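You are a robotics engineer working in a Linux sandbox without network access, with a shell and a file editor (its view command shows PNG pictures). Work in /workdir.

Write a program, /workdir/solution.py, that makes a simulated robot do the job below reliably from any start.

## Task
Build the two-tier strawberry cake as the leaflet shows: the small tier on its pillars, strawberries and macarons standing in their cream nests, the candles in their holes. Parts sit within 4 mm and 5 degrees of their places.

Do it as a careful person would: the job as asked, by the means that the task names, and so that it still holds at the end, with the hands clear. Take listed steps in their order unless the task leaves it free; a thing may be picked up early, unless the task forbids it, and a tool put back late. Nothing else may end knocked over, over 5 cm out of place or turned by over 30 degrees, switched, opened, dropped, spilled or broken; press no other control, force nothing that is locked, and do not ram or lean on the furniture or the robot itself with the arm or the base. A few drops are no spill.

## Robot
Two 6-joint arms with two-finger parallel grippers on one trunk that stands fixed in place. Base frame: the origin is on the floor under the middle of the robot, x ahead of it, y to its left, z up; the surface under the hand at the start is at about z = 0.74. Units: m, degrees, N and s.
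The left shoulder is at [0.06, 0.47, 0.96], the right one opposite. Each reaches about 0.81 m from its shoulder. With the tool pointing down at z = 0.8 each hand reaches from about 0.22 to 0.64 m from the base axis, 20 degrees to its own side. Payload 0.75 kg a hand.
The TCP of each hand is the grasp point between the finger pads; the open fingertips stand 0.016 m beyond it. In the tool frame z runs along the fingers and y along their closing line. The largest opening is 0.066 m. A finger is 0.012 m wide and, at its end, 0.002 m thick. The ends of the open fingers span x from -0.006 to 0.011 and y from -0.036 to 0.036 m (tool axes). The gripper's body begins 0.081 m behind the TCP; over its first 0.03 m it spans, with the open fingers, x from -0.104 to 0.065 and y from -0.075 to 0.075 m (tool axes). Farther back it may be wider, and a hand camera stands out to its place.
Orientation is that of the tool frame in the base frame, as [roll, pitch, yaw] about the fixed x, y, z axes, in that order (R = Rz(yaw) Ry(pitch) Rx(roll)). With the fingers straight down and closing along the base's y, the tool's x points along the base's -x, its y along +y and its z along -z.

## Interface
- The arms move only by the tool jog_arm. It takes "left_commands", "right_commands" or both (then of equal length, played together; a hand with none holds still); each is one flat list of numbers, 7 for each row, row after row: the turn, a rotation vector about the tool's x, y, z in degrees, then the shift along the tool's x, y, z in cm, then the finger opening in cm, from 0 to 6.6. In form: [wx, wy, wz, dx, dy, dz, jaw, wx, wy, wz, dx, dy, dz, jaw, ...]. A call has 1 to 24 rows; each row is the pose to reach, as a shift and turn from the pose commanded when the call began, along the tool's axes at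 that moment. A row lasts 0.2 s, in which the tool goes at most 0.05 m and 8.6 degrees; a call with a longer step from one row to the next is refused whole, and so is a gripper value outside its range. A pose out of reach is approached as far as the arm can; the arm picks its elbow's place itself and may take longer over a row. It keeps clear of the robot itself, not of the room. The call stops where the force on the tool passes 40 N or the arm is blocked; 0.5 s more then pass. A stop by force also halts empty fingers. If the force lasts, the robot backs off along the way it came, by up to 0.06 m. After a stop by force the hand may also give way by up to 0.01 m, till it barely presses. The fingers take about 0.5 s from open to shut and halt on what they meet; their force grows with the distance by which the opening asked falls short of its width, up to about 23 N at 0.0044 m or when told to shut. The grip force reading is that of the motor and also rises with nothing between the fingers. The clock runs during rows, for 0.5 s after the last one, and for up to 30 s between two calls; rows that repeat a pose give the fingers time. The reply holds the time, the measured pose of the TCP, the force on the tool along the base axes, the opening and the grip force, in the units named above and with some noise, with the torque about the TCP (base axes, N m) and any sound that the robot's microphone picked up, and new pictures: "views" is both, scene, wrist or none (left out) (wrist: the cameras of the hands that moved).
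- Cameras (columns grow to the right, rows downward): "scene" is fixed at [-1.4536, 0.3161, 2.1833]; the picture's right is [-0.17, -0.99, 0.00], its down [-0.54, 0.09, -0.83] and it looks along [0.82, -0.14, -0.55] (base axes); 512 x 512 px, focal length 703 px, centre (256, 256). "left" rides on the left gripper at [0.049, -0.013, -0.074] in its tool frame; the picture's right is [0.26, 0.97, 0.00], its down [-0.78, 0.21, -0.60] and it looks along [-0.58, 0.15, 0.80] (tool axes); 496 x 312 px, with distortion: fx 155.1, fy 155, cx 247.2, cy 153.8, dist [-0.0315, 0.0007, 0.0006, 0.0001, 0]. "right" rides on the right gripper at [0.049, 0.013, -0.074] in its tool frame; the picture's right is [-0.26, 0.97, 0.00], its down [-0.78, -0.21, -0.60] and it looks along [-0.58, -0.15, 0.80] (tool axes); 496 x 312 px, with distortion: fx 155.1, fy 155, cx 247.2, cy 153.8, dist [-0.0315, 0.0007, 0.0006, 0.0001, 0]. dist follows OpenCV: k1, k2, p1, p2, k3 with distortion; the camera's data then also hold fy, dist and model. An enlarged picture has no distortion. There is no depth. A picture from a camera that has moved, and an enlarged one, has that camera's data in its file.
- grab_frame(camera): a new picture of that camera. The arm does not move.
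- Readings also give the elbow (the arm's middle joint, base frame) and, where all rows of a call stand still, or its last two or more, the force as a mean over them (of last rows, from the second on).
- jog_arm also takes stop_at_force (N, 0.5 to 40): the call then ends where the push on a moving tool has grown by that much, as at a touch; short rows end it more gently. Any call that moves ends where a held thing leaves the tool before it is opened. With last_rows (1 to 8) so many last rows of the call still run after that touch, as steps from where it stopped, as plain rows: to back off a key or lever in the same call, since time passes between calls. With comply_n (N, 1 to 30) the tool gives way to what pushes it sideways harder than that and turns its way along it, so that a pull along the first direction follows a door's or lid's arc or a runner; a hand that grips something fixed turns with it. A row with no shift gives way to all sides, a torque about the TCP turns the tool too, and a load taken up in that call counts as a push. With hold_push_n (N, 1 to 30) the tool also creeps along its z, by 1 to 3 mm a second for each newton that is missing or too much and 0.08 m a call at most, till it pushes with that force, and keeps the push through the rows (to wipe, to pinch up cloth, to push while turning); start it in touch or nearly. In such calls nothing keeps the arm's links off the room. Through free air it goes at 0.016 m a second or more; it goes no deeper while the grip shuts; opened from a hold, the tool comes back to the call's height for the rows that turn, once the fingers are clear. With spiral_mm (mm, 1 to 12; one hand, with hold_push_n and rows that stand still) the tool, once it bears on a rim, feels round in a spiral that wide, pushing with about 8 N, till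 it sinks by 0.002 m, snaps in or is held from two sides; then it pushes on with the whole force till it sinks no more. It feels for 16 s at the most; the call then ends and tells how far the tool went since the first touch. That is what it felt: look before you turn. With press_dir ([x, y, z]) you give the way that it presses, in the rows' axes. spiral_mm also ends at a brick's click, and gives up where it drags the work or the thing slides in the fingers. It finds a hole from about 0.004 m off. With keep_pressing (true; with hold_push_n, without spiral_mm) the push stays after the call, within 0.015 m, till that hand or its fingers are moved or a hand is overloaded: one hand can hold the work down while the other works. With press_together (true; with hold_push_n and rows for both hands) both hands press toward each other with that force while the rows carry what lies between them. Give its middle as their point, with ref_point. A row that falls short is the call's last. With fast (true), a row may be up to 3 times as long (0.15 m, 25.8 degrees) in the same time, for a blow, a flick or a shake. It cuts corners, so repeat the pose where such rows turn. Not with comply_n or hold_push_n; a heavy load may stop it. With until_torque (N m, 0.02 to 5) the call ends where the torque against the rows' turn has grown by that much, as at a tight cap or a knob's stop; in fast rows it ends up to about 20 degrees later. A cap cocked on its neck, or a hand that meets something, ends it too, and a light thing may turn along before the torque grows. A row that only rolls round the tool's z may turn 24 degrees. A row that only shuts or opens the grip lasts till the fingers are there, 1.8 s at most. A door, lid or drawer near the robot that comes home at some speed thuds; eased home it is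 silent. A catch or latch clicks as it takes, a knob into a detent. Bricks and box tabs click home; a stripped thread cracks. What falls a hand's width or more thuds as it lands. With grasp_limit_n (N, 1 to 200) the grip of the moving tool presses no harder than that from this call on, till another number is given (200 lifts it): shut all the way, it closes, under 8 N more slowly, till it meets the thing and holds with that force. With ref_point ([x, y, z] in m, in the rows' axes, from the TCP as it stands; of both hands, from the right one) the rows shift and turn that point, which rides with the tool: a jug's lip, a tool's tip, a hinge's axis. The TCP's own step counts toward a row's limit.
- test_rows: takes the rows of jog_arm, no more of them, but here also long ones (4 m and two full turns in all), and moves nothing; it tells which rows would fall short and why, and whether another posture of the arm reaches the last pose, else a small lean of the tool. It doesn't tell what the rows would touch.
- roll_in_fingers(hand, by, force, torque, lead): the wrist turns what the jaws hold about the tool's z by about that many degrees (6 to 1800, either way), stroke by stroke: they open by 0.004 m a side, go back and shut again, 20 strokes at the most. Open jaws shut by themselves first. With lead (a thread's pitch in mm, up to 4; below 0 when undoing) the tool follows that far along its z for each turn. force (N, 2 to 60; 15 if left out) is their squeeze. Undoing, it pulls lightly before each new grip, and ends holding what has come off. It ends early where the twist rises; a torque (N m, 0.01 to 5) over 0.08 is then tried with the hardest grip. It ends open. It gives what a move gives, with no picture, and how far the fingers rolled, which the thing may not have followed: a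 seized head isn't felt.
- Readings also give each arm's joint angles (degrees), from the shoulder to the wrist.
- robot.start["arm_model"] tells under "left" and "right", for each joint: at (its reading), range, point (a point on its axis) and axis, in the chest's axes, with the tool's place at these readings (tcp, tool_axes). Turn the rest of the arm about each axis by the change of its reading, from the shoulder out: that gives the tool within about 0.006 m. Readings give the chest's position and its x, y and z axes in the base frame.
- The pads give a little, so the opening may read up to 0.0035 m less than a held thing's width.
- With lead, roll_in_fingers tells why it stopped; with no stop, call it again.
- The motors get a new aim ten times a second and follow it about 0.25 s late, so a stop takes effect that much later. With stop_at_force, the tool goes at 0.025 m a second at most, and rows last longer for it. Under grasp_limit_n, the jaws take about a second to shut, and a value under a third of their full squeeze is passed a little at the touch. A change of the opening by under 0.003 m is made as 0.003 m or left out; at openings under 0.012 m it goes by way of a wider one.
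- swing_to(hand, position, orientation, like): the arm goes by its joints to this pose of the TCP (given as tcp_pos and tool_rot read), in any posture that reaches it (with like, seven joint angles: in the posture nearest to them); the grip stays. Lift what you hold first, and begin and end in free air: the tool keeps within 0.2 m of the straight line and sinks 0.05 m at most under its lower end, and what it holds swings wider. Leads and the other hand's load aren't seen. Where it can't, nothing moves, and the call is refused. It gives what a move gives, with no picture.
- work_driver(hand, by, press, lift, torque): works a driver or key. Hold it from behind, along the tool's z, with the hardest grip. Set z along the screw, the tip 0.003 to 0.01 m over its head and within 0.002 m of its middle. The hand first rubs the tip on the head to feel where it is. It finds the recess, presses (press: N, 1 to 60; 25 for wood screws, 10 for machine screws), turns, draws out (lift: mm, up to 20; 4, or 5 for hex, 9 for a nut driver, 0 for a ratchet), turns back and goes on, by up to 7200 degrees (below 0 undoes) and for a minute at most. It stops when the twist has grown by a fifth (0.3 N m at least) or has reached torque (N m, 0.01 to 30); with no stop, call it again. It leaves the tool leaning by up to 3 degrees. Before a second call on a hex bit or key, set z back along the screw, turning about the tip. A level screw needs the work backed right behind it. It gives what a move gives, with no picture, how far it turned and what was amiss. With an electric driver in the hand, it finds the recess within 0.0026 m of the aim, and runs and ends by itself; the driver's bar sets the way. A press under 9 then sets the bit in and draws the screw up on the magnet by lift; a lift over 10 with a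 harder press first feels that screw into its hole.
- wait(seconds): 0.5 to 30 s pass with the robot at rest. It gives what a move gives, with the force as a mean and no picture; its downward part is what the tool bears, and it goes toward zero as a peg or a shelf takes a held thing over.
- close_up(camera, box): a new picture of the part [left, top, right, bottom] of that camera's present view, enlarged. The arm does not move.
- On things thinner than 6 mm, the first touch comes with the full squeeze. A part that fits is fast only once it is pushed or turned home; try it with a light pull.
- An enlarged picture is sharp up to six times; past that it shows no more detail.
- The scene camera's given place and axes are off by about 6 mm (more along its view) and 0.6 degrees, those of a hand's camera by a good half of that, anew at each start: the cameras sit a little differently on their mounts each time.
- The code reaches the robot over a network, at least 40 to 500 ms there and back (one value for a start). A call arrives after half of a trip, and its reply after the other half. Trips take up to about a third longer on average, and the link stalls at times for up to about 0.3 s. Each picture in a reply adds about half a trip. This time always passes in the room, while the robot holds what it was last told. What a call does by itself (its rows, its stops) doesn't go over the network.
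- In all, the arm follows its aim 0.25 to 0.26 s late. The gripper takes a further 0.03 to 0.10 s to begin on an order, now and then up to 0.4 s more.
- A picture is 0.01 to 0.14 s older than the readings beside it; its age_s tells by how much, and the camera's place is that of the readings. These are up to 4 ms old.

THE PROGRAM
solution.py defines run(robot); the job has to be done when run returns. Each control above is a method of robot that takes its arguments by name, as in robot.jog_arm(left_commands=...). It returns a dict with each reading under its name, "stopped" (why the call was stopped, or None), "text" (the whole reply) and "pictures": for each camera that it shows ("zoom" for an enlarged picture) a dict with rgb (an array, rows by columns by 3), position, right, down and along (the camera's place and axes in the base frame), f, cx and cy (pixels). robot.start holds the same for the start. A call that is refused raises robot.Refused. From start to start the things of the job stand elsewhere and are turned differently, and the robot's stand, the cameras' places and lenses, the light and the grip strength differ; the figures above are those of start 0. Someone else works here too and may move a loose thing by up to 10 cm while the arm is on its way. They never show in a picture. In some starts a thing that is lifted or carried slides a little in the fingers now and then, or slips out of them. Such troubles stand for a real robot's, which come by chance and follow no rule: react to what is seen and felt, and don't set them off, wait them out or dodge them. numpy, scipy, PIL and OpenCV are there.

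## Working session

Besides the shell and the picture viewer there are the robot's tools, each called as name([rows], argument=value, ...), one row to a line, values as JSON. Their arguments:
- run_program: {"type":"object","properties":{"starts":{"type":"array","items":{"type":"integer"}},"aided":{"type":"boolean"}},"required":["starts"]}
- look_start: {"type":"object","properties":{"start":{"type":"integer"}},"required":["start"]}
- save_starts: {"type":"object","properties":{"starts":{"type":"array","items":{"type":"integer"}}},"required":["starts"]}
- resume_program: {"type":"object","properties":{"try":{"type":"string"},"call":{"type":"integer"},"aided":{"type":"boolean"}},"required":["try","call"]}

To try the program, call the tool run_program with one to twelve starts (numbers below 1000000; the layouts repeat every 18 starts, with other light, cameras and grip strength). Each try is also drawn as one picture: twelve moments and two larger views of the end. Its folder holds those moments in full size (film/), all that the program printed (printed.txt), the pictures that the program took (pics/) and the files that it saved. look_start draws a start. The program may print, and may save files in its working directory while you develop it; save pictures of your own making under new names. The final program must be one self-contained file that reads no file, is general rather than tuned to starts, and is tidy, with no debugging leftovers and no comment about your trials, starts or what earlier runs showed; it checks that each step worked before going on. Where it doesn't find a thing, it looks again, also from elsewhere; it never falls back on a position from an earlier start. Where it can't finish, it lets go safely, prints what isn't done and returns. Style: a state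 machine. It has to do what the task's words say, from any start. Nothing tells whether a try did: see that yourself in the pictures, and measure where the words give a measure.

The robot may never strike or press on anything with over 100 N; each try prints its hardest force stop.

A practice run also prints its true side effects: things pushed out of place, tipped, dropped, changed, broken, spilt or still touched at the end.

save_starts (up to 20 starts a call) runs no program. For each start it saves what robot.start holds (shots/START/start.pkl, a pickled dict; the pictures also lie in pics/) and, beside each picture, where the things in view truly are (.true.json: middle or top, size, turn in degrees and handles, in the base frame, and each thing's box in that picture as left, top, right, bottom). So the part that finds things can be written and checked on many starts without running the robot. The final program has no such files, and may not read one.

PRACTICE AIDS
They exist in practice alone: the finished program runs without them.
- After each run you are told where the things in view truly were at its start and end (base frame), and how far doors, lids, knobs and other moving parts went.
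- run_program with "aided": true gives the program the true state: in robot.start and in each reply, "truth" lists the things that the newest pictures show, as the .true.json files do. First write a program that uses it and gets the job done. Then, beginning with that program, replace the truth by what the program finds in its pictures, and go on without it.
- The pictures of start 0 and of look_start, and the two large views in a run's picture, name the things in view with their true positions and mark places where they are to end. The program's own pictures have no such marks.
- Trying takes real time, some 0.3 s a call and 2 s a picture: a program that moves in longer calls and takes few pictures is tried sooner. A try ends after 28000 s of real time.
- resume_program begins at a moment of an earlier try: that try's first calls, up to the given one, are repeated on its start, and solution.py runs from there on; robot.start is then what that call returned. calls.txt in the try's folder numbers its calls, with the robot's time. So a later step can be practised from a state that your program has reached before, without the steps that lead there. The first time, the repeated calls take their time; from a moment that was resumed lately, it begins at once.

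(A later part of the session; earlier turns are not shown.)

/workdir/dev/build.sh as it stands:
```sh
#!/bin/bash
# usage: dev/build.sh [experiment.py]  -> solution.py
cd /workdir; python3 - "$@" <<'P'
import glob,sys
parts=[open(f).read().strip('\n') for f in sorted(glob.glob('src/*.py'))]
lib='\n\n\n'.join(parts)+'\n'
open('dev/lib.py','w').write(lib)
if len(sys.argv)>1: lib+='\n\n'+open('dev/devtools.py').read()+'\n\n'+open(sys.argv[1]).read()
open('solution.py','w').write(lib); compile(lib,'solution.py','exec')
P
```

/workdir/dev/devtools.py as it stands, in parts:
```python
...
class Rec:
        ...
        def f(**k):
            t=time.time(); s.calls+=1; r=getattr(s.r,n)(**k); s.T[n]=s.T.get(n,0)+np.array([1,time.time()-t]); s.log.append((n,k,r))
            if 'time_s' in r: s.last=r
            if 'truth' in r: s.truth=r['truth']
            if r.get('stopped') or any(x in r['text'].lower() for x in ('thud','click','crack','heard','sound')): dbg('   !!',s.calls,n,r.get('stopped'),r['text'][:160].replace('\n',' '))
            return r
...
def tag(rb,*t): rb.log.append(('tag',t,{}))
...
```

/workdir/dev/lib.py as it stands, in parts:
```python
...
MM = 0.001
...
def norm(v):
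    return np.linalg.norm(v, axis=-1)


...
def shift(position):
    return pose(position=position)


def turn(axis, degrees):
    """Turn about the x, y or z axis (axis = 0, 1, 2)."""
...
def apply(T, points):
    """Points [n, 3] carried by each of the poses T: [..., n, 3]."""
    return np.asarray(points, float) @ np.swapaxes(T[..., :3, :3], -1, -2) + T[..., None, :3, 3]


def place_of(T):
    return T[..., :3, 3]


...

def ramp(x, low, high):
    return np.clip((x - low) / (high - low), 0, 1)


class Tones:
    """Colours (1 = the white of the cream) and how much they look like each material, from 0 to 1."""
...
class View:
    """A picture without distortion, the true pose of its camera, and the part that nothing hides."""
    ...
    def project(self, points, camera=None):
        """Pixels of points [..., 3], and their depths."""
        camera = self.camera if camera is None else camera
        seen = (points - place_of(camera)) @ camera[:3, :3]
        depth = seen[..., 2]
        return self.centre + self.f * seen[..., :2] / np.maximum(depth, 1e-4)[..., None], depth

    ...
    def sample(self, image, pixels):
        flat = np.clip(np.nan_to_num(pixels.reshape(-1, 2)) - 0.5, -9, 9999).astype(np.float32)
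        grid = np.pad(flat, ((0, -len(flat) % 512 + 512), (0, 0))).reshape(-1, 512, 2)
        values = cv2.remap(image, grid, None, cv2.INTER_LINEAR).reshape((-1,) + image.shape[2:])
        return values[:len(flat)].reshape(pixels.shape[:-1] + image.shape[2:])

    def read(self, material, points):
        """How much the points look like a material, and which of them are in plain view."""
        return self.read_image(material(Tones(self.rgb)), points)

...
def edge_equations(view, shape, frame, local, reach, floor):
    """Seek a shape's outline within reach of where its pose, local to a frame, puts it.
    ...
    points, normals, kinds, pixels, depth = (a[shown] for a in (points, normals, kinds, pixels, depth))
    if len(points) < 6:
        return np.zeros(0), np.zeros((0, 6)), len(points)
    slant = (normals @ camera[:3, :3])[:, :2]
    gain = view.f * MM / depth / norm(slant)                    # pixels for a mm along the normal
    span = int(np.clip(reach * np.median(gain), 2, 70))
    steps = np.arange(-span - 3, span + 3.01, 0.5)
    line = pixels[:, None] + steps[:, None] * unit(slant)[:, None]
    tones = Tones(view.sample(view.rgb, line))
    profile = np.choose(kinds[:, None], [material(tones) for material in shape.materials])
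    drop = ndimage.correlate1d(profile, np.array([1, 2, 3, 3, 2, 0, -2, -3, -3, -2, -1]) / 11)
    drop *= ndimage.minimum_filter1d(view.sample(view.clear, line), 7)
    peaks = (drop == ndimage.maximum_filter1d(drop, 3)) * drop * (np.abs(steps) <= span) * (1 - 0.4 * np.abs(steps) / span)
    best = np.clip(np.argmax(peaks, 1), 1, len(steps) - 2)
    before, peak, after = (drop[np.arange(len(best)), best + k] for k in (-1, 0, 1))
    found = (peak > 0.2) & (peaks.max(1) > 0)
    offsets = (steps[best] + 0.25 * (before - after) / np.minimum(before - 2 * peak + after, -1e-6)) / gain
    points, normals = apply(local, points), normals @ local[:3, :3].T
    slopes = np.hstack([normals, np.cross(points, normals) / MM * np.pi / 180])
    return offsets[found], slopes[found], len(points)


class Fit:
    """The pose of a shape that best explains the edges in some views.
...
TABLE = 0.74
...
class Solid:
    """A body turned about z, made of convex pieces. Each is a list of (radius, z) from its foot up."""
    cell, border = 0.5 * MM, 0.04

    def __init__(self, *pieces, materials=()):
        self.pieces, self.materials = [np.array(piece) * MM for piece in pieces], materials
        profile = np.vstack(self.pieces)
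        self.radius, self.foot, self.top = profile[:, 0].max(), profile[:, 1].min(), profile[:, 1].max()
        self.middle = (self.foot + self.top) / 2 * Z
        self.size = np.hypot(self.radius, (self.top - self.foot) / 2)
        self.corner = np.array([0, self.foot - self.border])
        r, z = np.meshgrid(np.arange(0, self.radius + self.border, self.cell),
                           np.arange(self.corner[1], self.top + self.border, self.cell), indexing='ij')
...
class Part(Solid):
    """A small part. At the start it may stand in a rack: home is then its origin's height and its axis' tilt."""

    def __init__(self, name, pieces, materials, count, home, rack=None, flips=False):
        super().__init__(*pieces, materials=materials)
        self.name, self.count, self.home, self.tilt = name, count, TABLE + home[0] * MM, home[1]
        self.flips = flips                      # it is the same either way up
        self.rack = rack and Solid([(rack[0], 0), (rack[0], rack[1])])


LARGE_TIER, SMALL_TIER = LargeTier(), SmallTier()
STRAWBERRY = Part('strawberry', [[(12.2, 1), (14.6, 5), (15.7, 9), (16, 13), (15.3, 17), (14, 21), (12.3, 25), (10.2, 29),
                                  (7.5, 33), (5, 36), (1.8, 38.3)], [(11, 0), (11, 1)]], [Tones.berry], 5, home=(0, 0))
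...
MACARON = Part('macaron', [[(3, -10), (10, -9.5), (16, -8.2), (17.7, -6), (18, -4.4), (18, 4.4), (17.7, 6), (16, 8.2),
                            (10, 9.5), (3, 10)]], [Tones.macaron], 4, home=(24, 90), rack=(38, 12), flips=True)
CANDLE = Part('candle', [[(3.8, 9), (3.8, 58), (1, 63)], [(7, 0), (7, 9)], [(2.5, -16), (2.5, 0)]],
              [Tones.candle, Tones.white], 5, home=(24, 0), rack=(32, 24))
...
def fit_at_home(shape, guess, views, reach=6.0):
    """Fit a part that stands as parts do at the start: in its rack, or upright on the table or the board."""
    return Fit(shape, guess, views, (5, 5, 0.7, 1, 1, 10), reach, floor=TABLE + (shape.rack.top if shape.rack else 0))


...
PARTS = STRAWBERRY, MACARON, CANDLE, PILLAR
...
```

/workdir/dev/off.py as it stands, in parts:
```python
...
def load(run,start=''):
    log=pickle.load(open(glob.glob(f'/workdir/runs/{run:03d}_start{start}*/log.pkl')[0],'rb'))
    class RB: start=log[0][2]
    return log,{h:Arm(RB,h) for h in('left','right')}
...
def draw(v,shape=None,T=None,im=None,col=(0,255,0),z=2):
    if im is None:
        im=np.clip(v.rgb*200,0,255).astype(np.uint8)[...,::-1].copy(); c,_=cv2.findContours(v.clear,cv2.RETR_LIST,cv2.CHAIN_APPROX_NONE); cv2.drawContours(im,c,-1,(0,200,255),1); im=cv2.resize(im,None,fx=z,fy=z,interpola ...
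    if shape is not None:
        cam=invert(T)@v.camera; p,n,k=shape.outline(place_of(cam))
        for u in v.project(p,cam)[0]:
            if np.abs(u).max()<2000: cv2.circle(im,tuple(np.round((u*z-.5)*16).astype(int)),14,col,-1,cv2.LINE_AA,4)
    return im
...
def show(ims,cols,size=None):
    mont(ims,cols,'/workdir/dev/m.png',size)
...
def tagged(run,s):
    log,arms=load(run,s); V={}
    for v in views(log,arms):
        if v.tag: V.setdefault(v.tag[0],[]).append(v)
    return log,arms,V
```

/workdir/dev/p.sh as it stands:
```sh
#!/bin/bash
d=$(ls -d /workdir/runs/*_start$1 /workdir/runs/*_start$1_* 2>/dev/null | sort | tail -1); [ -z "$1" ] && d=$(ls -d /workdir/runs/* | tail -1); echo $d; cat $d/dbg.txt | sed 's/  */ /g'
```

```bash
cd /workdir; for s in 0 1 3 9; do dev/p.sh $s | cut -c1-330; done
```

```text
/workdir/runs/026_start0
cal 65 59 [547.7 19.01 813.45] -1.4 [0.545, 0.018, 0.781] -92.0 [0.57 1.68]
views 34 small [ 0.39 -0.25 0.8 ] 1
strawberry [(True, [317.0, 123.0, 759.0]), (True, [287.0, 9.0, 758.0]), (True, [684.0, 245.0, 759.0]), (True, [692.0, 322.0, 759.0]), (True, [506.0, 239.0, 765.0])]
macaron [(True, [598.0, 204.0, 764.0]), (True, [597.0, 308.0, 765.0]), (True, [598.0, 256.0, 765.0]), (True, [597.0, 360.0, 765.0])]
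candle [(True, [528.0, -235.0, 788.0]), (True, [534.0, -280.0, 788.0]), (True, [541.0, -325.0, 788.0]), (True, [555.0, -417.0, 787.0]), (True, [548.0, -371.0, 787.0])]
pillar [(True, [581.0, -242.0, 799.0]), (True, [587.0, -293.0, 799.0]), (True, [595.0, -343.0, 799.0]), (True, [602.0, -396.0, 798.0])]
CP survey 116
move right 0.7687142185237371 [ 0.58 -0.24 0.8 ] 52.5
 [118] near sup 0.71 [94] [67] [-2. 7.2 0.1 -0.4 0.5 1.5]
 [120] take [-0.93 0.07 0.93]
 [121] width 0.0132 0.014
 [123] grip sup 0.65 [91] [59] [-3. 0.9 -2.5 0.5 -0.6 -0.9]
 [129] anchor right sup 0.73 [137] [100] [-0.1 -0.3 -0.3 0. 0.2 0.1]
 [129] anchor left sup 0.85 [500] [426] [ 0.3 -0.4 0.4 0.1 -0.1 0.1]
 [129] grip sup 0.38 [ 96 104] [24 52] [ 1.6 -2.1 6.1 -0.7 -0.4 0.8]
Traceback (most recent call last):
 File "solution.py", line 1633, in run
 try: experiment(rb)
 ~~~~~~~~~~^^^^
 File "solution.py", line 1657, in experiment
 come_near(w,m); take_hold(w,m); bring_over(w,m); line_up(w,m); checkpoint((w,m),'lined')
 ~~~~~~~^^^^^
 File "solution.py", line 1546, in line_up
 measure_grip(world, arm, correction @ arm.tool, views)
 ~~~~~~~~~~~~^^^^^^^^^^^^^^^^^^^^^^^^^^^^^^^^^^^^^^^^^^
 File "solution.py", line 1474, in measure_grip
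 raise Trouble(f'the {part.shape.name} cannot be made out in the {arm.name} hand')
<run_path>.Trouble: the pillar cannot be made out in the right hand

real 176 cpu 26 sim 230.0 {'swing_to': array([2. , 0.83]), 'jog_arm': array([ 63. , 102.36]), 'close_up': array([64. , 39.13])}
/workdir/runs/026_start1
cal 58 56 [543.93 -56.7 814.15] 1.9 [0.546, -0.052, 0.781] -88.0 [0.42 1.09]
views 36 small [ 0.38 -0.36 0.8 ] 1
strawberry [(True, [291.0, 301.0, 759.0]), (True, [646.0, 376.0, 759.0]), (True, [322.0, -47.0, 759.0]), (True, [721.0, 273.0, 759.0]), (False, [444.0, 84.0, 753.0])]
macaron [(True, [609.0, 132.0, 764.0]), (True, [608.0, 184.0, 764.0]), (True, [607.0, 288.0, 764.0]), (True, [608.0, 236.0, 764.0])]
candle [(True, [584.0, -245.0, 787.0]), (True, [582.0, -337.0, 787.0]), (True, [583.0, -291.0, 787.0]), (True, [581.0, -383.0, 787.0]), (True, [581.0, -429.0, 787.0])]
pillar [(True, [633.0, -311.0, 798.0]), (True, [632.0, -363.0, 798.0]), (True, [635.0, -259.0, 798.0]), (True, [631.0, -415.0, 797.0])]
CP survey 114
move right 0.11644098749106957 [ 0.63 -0.31 0.8 ] 37.50000000000001
 [116] near sup 0.80 [92] [74] [-1.1 -1. 0.5 -0.9 -1. -0.4]
 [120] take [-0.13 0.17 0.17]
 [121] width 0.0131 0.014
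 [123] grip sup 0.85 [87] [74] [-0.4 1.3 -4.2 0.5 -3.1 -0.4]
 [130] anchor right sup 0.80 [227] [182] [-0.3 -0. -0.5 0. -0.1 -0. ]
 [130] anchor left sup 0.81 [314] [255] [ 0.7 0. 0.1 -0.2 -0. -0. ]
 [130] grip sup 0.71 [82 0] [58 0] [-1.8 0.4 -6.9 -0.1 1.5 0.1]
Traceback (most recent call last):
 File "solution.py", line 1633, in run
 try: experiment(rb)
 ~~~~~~~~~~^^^^
 File "solution.py", line 1657, in experiment
 come_near(w,m); take_hold(w,m); bring_over(w,m); line_up(w,m); checkpoint((w,m),'lined')
 ~~~~~~~^^^^^
 File "solution.py", line 1547, in line_up
 move.goal = invert(correction) @ placing(world, arm, seat, correction @ move.goal)
 ~~~~~~~^^^^^^^^^^^^^^^^^^^^^^^^^^^^^^^^^^^^^^^^^^
 File "solution.py", line 1498, in placing
 raise Trouble(f'the {seat.shape.name} cannot be set down as it is held')
<run_path>.Trouble: the pillar cannot be set down as it is held

real 186 cpu 26 sim 233.9 {'swing_to': array([2. , 0.8]), 'jog_arm': array([ 62. , 115.9]), 'close_up': array([66. , 34.06])}
/workdir/runs/026_start3
cal 62 59 [557.24 -11.09 814.52] -0.8 [0.56, -0.012, 0.781] -91.0 [0.51 1.57]
views 36 small [ 0.35 -0.29 0.8 ] 1
strawberry [(True, [381.0, -21.0, 758.0]), (True, [508.0, 185.0, 766.0]), (True, [575.0, 179.0, 759.0]), (True, [351.0, 168.0, 758.0]), (True, [282.0, 388.0, 757.0])]
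macaron [(True, [599.0, 304.0, 763.0]), (True, [584.0, 407.0, 763.0]), (True, [606.0, 253.0, 763.0]), (True, [591.0, 356.0, 763.0])]
candle [(True, [583.0, -328.0, 789.0]), (True, [567.0, -419.0, 789.0]), (True, [600.0, -237.0, 788.0]), (True, [575.0, -374.0, 789.0]), (True, [592.0, -283.0, 788.0])]
pillar [(True, [638.0, -312.0, 799.0]), (True, [629.0, -363.0, 799.0]), (True, [647.0, -261.0, 799.0]), (True, [620.0, -414.0, 800.0])]
CP survey 115
move right 0.35141382160658413 [ 0.65 -0.26 0.8 ] 45.0
 [117] near sup 0.66 [97] [64] [-2.4 1.6 -0. 0. -1.4 -0.5]
 [119] take [-7.91 -2.92 0.82]
 [123] take [ 0.08 0.21 -0.99]
 [124] width 0.0129 0.014
 [126] grip sup 0.75 [89] [67] [ 4.4 1.8 -6.1 0.4 -8.5 -0.2]
Traceback (most recent call last):
 File "solution.py", line 1633, in run
 try: experiment(rb)
 ~~~~~~~~~~^^^^
 File "solution.py", line 1657, in experiment
 come_near(w,m); take_hold(w,m); bring_over(w,m); line_up(w,m); checkpoint((w,m),'lined')
 ~~~~~~~~~~^^^^^
 File "solution.py", line 1529, in bring_over
 move.goal = placing(world, arm, seat, seat.pose @ move.place)
 ~~~~~~~^^^^^^^^^^^^^^^^^^^^^^^^^^^^^^^^^^^^^^^^^^
 File "solution.py", line 1498, in placing
 raise Trouble(f'the {seat.shape.name} cannot be set down as it is held')
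<run_path>.Trouble: the pillar cannot be set down as it is held

real 161 cpu 25 sim 221.2 {'swing_to': array([2. , 0.81]), 'jog_arm': array([60. , 98.98]), 'close_up': array([64. , 29.31])}
/workdir/runs/026_start9
cal 59 59 [543.43 -58.46 813.55] -5.2 [0.545, -0.058, 0.781] -96.0 [0.57 0.99]
views 34 small [ 0.41 -0.32 0.8 ] 1
strawberry [(True, [269.0, 218.0, 760.0]), (True, [668.0, 317.0, 760.0]), (True, [513.0, 161.0, 766.0]), (True, [653.0, 216.0, 759.0]), (True, [470.0, 217.0, 766.0])]
macaron [(True, [592.0, 159.0, 764.0]), (True, [593.0, 315.0, 764.0]), (True, [593.0, 211.0, 765.0]), (True, [593.0, 263.0, 765.0])]
candle [(True, [553.0, -271.0, 787.0]), (True, [566.0, -315.0, 787.0]), (False, [579.0, -359.0, 787.0]), (True, [592.0, -403.0, 787.0]), (True, [606.0, -448.0, 787.0])]
pillar [(True, [606.0, -270.0, 798.0]), (True, [620.0, -319.0, 797.0]), (True, [636.0, -369.0, 797.0]), (True, [649.0, -419.0, 798.0])]
CP survey 113
move right 0.18945937168389476 [ 0.64 -0.37 0.8 ] 37.50000000000001
 [116] near sup 1.00 [91] [91] [-3.4 -2.9 0.9 0.2 -0.6 -0.6]
 [118] take [-4.16 -2.28 -1.19]
 [120] take [ 3.6 3.35 10.38]
 [124] take [ 0.54 -0.59 0.1 ]
 [125] width 0.013 0.014
 [127] grip sup 0.83 [93] [77] [ 1.6 0.5 -0.4 0.6 -1.9 -0.4]
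 [133] anchor right sup 0.82 [193] [158] [ 0.3 -0.3 0. -0. -0. -0.1]
 [133] anchor left sup 0.82 [391] [322] [ 0.6 -0.2 0.7 0. -0.1 0. ]
 [133] grip sup 0.56 [88 12] [44 12] [ 2.4 0.3 -1.1 0.2 -4. -0. ]
 [133] line [ -3.31 -3.5 -92.63] 4.3879
 [136] anchor right sup 0.83 [207] [171] [ 0.1 -0. -0. -0. 0.1 -0. ]
 [136] anchor left sup 0.84 [394] [329] [ 0.7 -0.1 0.8 -0. -0.1 0.1]
 [136] grip sup 0.78 [90 41] [61 41] [-5.9 -0.5 3.5 -0.1 4.4 0.2]
 [136] line [ 0.18 0.96 -71.36] 4.1903
 [144] anchor right sup 0.84 [211] [178] [-0. 0.1 0.3 0. 0.1 -0. ]
 [144] anchor left sup 0.83 [396] [330] [ 0.4 -0.2 0.8 0. -0.1 0.1]
 [144] grip sup 0.71 [89 43] [54 40] [-0.7 -0.6 1.2 -0.2 0.7 0.4]
 [144] line [ -0.56 -0.7 -69.07] 0.2891
CP lined 144
down -3.8 -1.3 [1.6 1.5 3.4] [ -1.67 -0.43 -63.82]
down -0.5 0.7 [2.1 2.5 2.5] [ -1.83 -0.54 -60.52]
down 2.5 1.0 [2. 1.3 3. ] [ -1.69 -0.07 -57.52]
down 6.8 -0.3 [-0.7 0.1 3. ] [ -1.84 -0.28 -53.22]
down 11.4 -0.6 [0.2 1. 3.2] [ -1.79 -0.12 -48.63]
down 15.1 0.3 [1.4 0.9 3. ] [ -2.22 -0.51 -44.93]
down 20.5 -1.4 [0.9 2.5 2.5] [ -2.08 0.34 -39.53]
down 22.9 1.6 [-0.1 1. 3.1] [ -1.92 -0.17 -37.14]
down 25.9 1.0 [-2.6 -1. 3.8] [ -1.88 0.09 -34.14]
down 26.2 3.7 [-3. -2.1 6. ] [ -2.06 -0.02 -33.84]
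down 26.5 3.7 [-5.5 -4.7 8.1] [ -3.5 -0.47 -33.54]
 [159] anchor right sup 0.84 [271] [228] [ 0.7 0.3 0.2 0.2 0.1 -0. ]
 [159] anchor left sup 0.82 [397] [326] [ 1.2 0.2 0.8 -0. -0.1 0.1]
 [159] seat sup 0.79 [66 38] [44 38] [ 1.6 0.9 10.9 0.9 -1.1 8.9]
[{'name': 'cake pillar', 'centre': [0.607, -0.27, 0.798], 'size': [0.014, 0.014, 0.104], 'yaw': -74.0, 'tilt': 0, 'foot_top_z': [0.746, 0.85]}, {'name': 'cake pillar', 'centre': [0.622, -0.32, 0.798], 'size': [0.014, 0.014, 0.104], 'yaw': -74.0, 'tilt': 0, 'foot_top_z': [0.746, 0.85]}, {'name': 'cake pillar', 'centre': [0.579, -
real 207 cpu 24 sim 285.4 {'swing_to': array([2. , 0.82]), 'jog_arm': array([ 87. , 140.09]), 'close_up': array([70. , 32.11])}
```

```bash
cd /workdir/dev; cat >> off.py <<'E'
SHAPES={s.name:s for s in (LARGE_TIER,SMALL_TIER,*PARTS)}
def fits(run,start,what='',lo=0,hi=1e9):
    log=pickle.load(open(glob.glob(f'/workdir/runs/{run:03d}_start{start}*/log.pkl')[0],'rb')); out=[]
    for n,k,r in log:
        if n=='fit' and any(k.startswith(x) for x in what.split(',')) and lo<=r['n']<=hi:
            vs=[]
            for d in r['views']:
                v=View.__new__(View); v.__dict__=dict(d); v.rgb=np.float32(v.rgb); vs.append(v)
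            out.append((k,r['n'],SHAPES[r['shape']],r['pose'],vs))
    return out
def crop(v,sh,T,label='',size=330):
    im=draw(v,sh,T); u=v.project(apply(T,sh.skin))[0]*2; c=(u.min(0)+u.max(0))/2; h=min(np.ptp(u,axis=0).max()*.62+12,max(im.shape[:2])/2)
    c=np.clip(c,0,im.shape[1::-1]); k=size/(2*h); im=cv2.warpAffine(im,np.array([[k,0,size/2-k*c[0]],[0,k,size/2-k*c[1]]]),(size,size),flags=cv2.INTER_AREA if k<1 else cv2.INTER_LINEAR)
    cv2.putText(im,label,(3,14),0,.5,(255,255,0),1); return im
E
cat > f.py <<'E'
from off import *
# usage: f.py run what start[:lo:hi] ...
run,what=int(sys.argv[1]),sys.argv[2]; ims=[]
for a in sys.argv[3:]:
    a=[int(x) for x in a.split(':')]
    for k,n,sh,T,vs in fits(run,a[0],what,*a[1:]): ims+=[crop(v,sh,T,f'{a[0]} {k} {n}') for v in vs]
show(ims[:20],5 if len(ims)>12 else 4)
E
python3 f.py 26 near,grip,seat 0 1 3 9:0:140
```

```text
(no output)
```

View /workdir/dev/m.png

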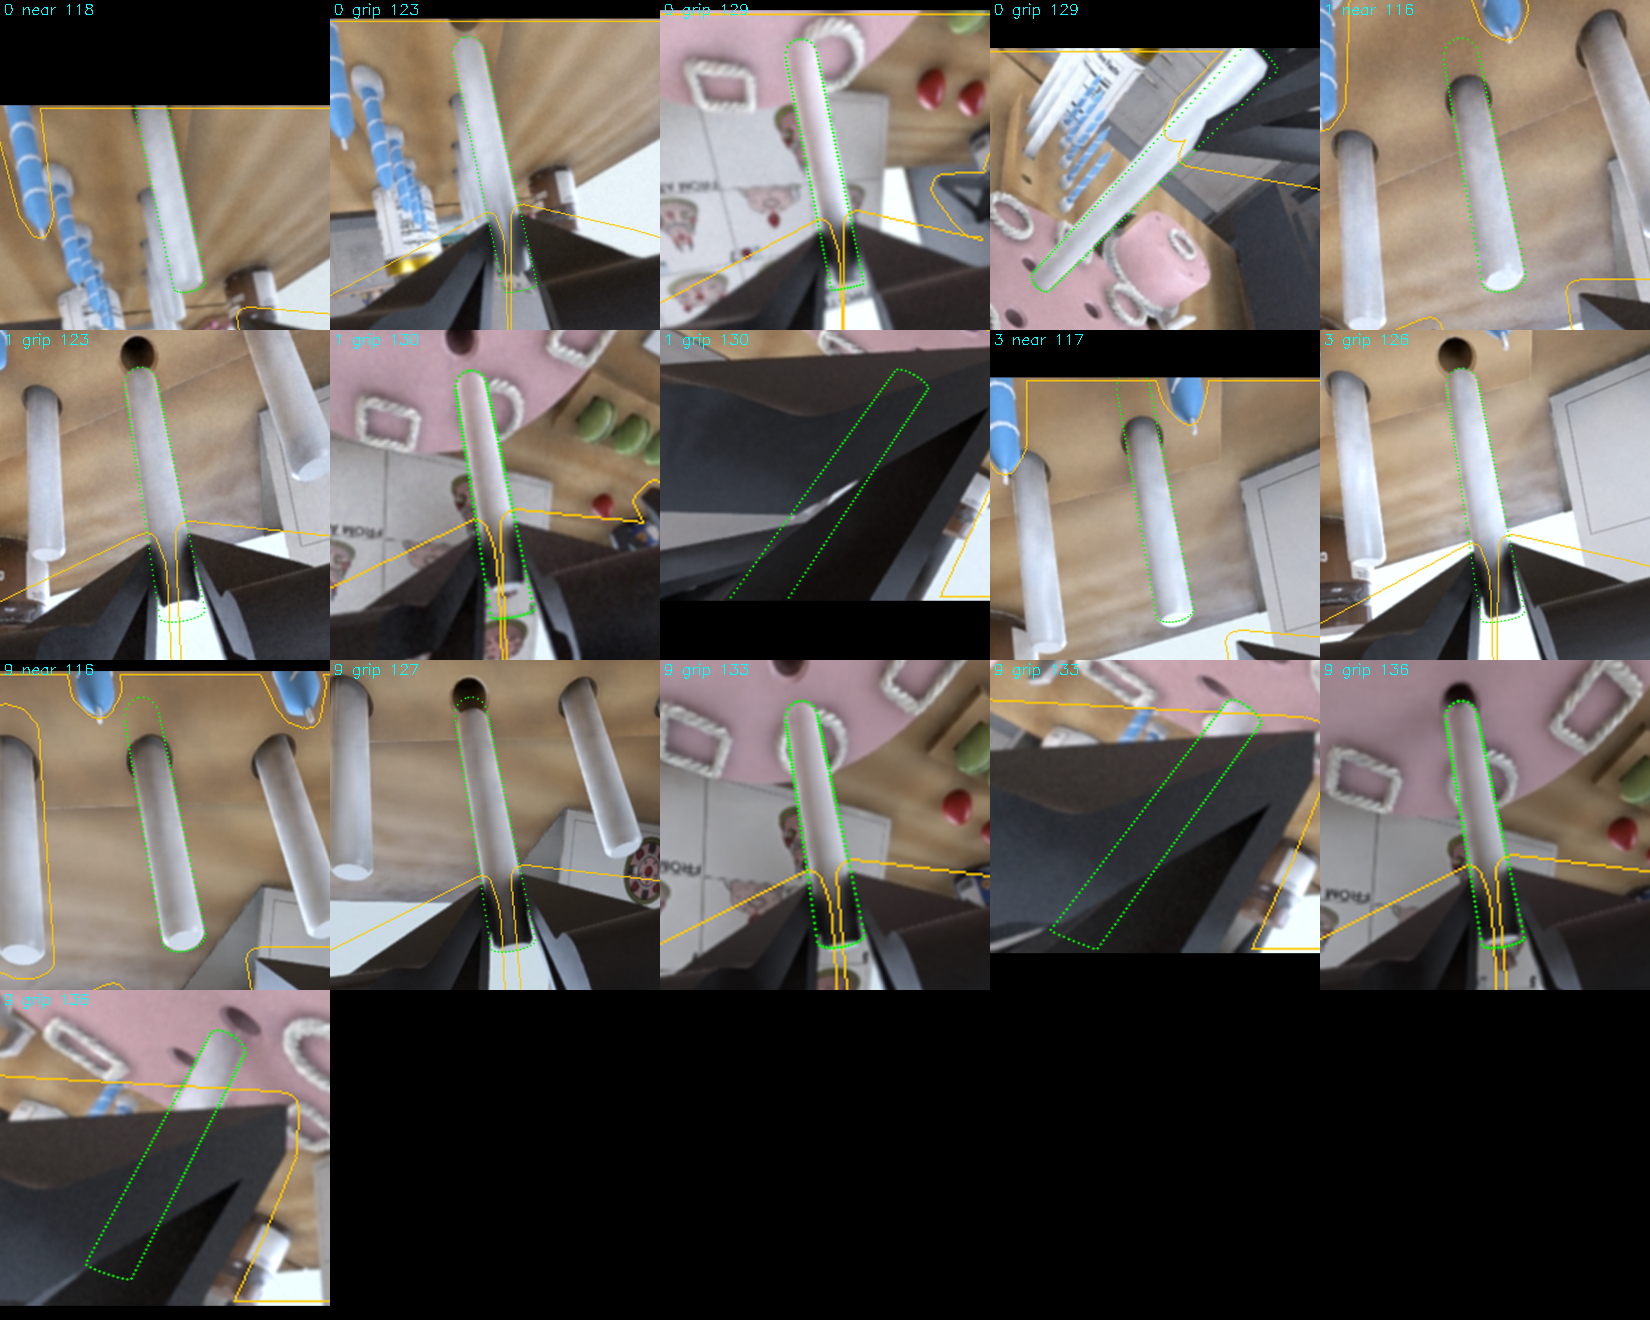

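View /workdir/runs/026_start9/film.png

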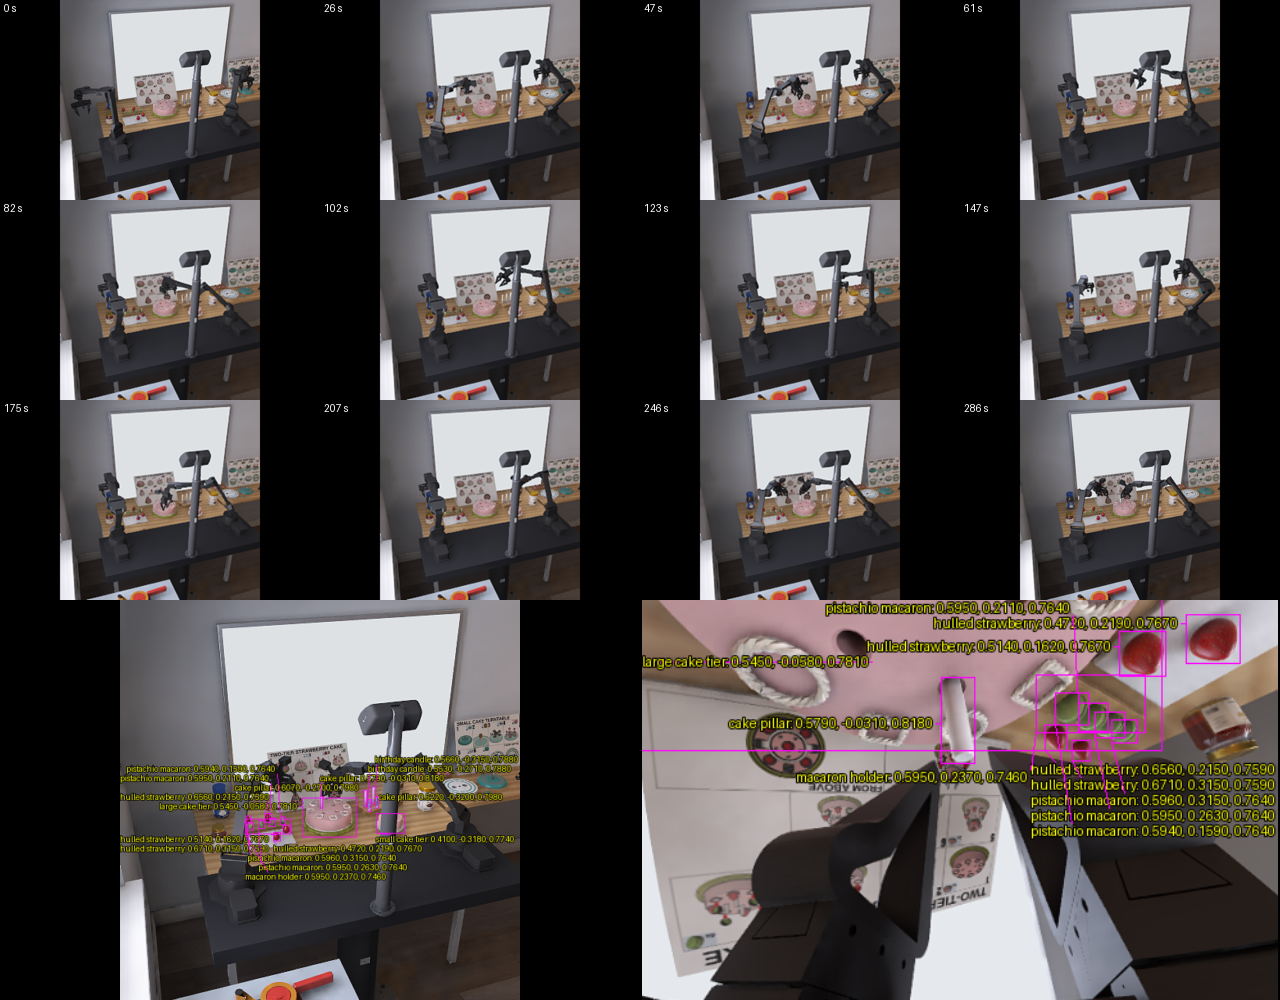

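```bash
cd /workdir; cp dev/lib.py dev/lib_old.py; python3 - <<'E'
s=open('src/30_vision.py').read()
a=s.index("    tones = Tones(view.sample(view.rgb, line))"); b=s.index("    best = np.clip(np.argmax(peaks, 1)")
s=s[:a]+'''    colours = view.sample(view.rgb, line)
    profile = np.choose(kinds[:, None], [material(Tones(colours)) for material in shape.materials])
    if shape.shaded:
        inside, outside = (ndimage.correlate1d(profile, side / 3) for side in (BESIDE, BESIDE[::-1]))
        drop = norm(ndimage.correlate1d(colours, STEP, axis=1)) / (colours.mean(-1) + 0.35)
        strength = np.sqrt(np.minimum(drop, 0.6)) * (0.15 + inside) * (1.15 - 0.85 * outside) * (drop > 0.07) / 1.1
    else:
        strength = drop = ndimage.correlate1d(profile, STEP)
    strength = strength * (drop == ndimage.maximum_filter1d(drop, 3)) * (np.abs(steps) <= span)
    strength *= ndimage.minimum_filter1d(view.sample(view.clear, line), 7)
    peaks = strength * (1 - 0.4 * np.abs(steps) / span)
'''+s[b:]
s=s.replace("found = (peak > 0.2) & (peaks.max(1) > 0)","found = strength[np.arange(len(best)), best] > (0.1 if shape.shaded else 0.2)")
s=s.replace('''def ramp(x, low, high):''','''STEP = np.array([1, 2, 3, 3, 2, 0, -2, -3, -3, -2, -1]) / 11     # filters along a line, in half pixels
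BESIDE = np.array([1, 0, 1, 0, 1] + [0] * 10)


def ramp(x, low, high):''')
open('src/30_vision.py','w').write(s)
import sys; sys.path.insert(0,'dev'); from sub import sub
sub('40','''    cell, border = 0.5 * MM, 0.04
''','''    cell, border = 0.5 * MM, 0.04
    shaded = False          # its colour fades toward its outline, so any sharp change of colour counts as an edge
''')
sub('40','''its origin's height and its axis' tilt."""
''','''its origin's height and its axis' tilt."""
    shaded = True
''')
E
dev/build.sh; cd dev; cat > t8.py <<'E'
from off import *
S=[(k,n,sh,T,v) for s in (0,1,3,9) for k,n,sh,T,vs in fits(26,s,'near,grip,seat') for v in vs]
for s in (1,6,9):
    log,arms,V=tagged(25,s)
    for tg,sh in (('strawb',STRAWBERRY),('macaron',MACARON),('candle',CANDLE)):
        if tg not in V: continue
        vs=V[tg]; p=vs[0].tag[1]; sh.shaded=False
        f=max((fit_at_home(sh,shift([*p[:2],sh.home])@turn(2,a)@turn(1,sh.tilt),vs) for a in ((60,90,120) if sh.tilt else (0,))),key=lambda f:f.support)
        S+=[(tg,s,sh,f.pose,v) for v in vs]
R={}
for k,n,sh,T,v in S:
    o=[]
    for shaded in (False,True):
        sh.shaded=shaded; fl=TABLE+(sh.rack.top if sh.rack else 0)
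        f=Fit(sh,T,[v],(1,1,1,.7,.7,.7),3,floor=fl,slop=(.3,.1)); e,sl,n_=edge_equations(v,sh,f.pose,np.eye(4),2,fl)
        if len(e)>15: o+=[f.support,np.median(e),np.median(np.abs(e-np.median(e))),norm(place_of(v.camera)-place_of(T))/v.f/MM]
    if len(o)==8: R.setdefault(sh.name,[]).append(o)
for k,r in R.items(): print(k,len(r),np.mean(r,0),np.std(r,0),sep='\n   ')
E
python3 t8.py
```

```text
pillar
   18
   [0.68 0.15 0.16 0.91 0.83 0.03 0.16 0.91]
   [0.2  0.14 0.07 0.18 0.14 0.19 0.11 0.18]
strawberry
   15
   [ 0.87 -0.02  0.22  0.24  0.89  0.02  0.21  0.24]
   [0.05 0.06 0.06 0.02 0.05 0.05 0.06 0.02]
macaron
   10
   [0.92 0.03 0.09 0.28 0.93 0.03 0.12 0.28]
   [0.08 0.05 0.05 0.01 0.05 0.02 0.04 0.01]
candle
   15
   [ 0.87 -0.06  0.12  0.49  0.91 -0.01  0.14  0.49]
   [0.07 0.07 0.05 0.03 0.07 0.12 0.07 0.03]
```

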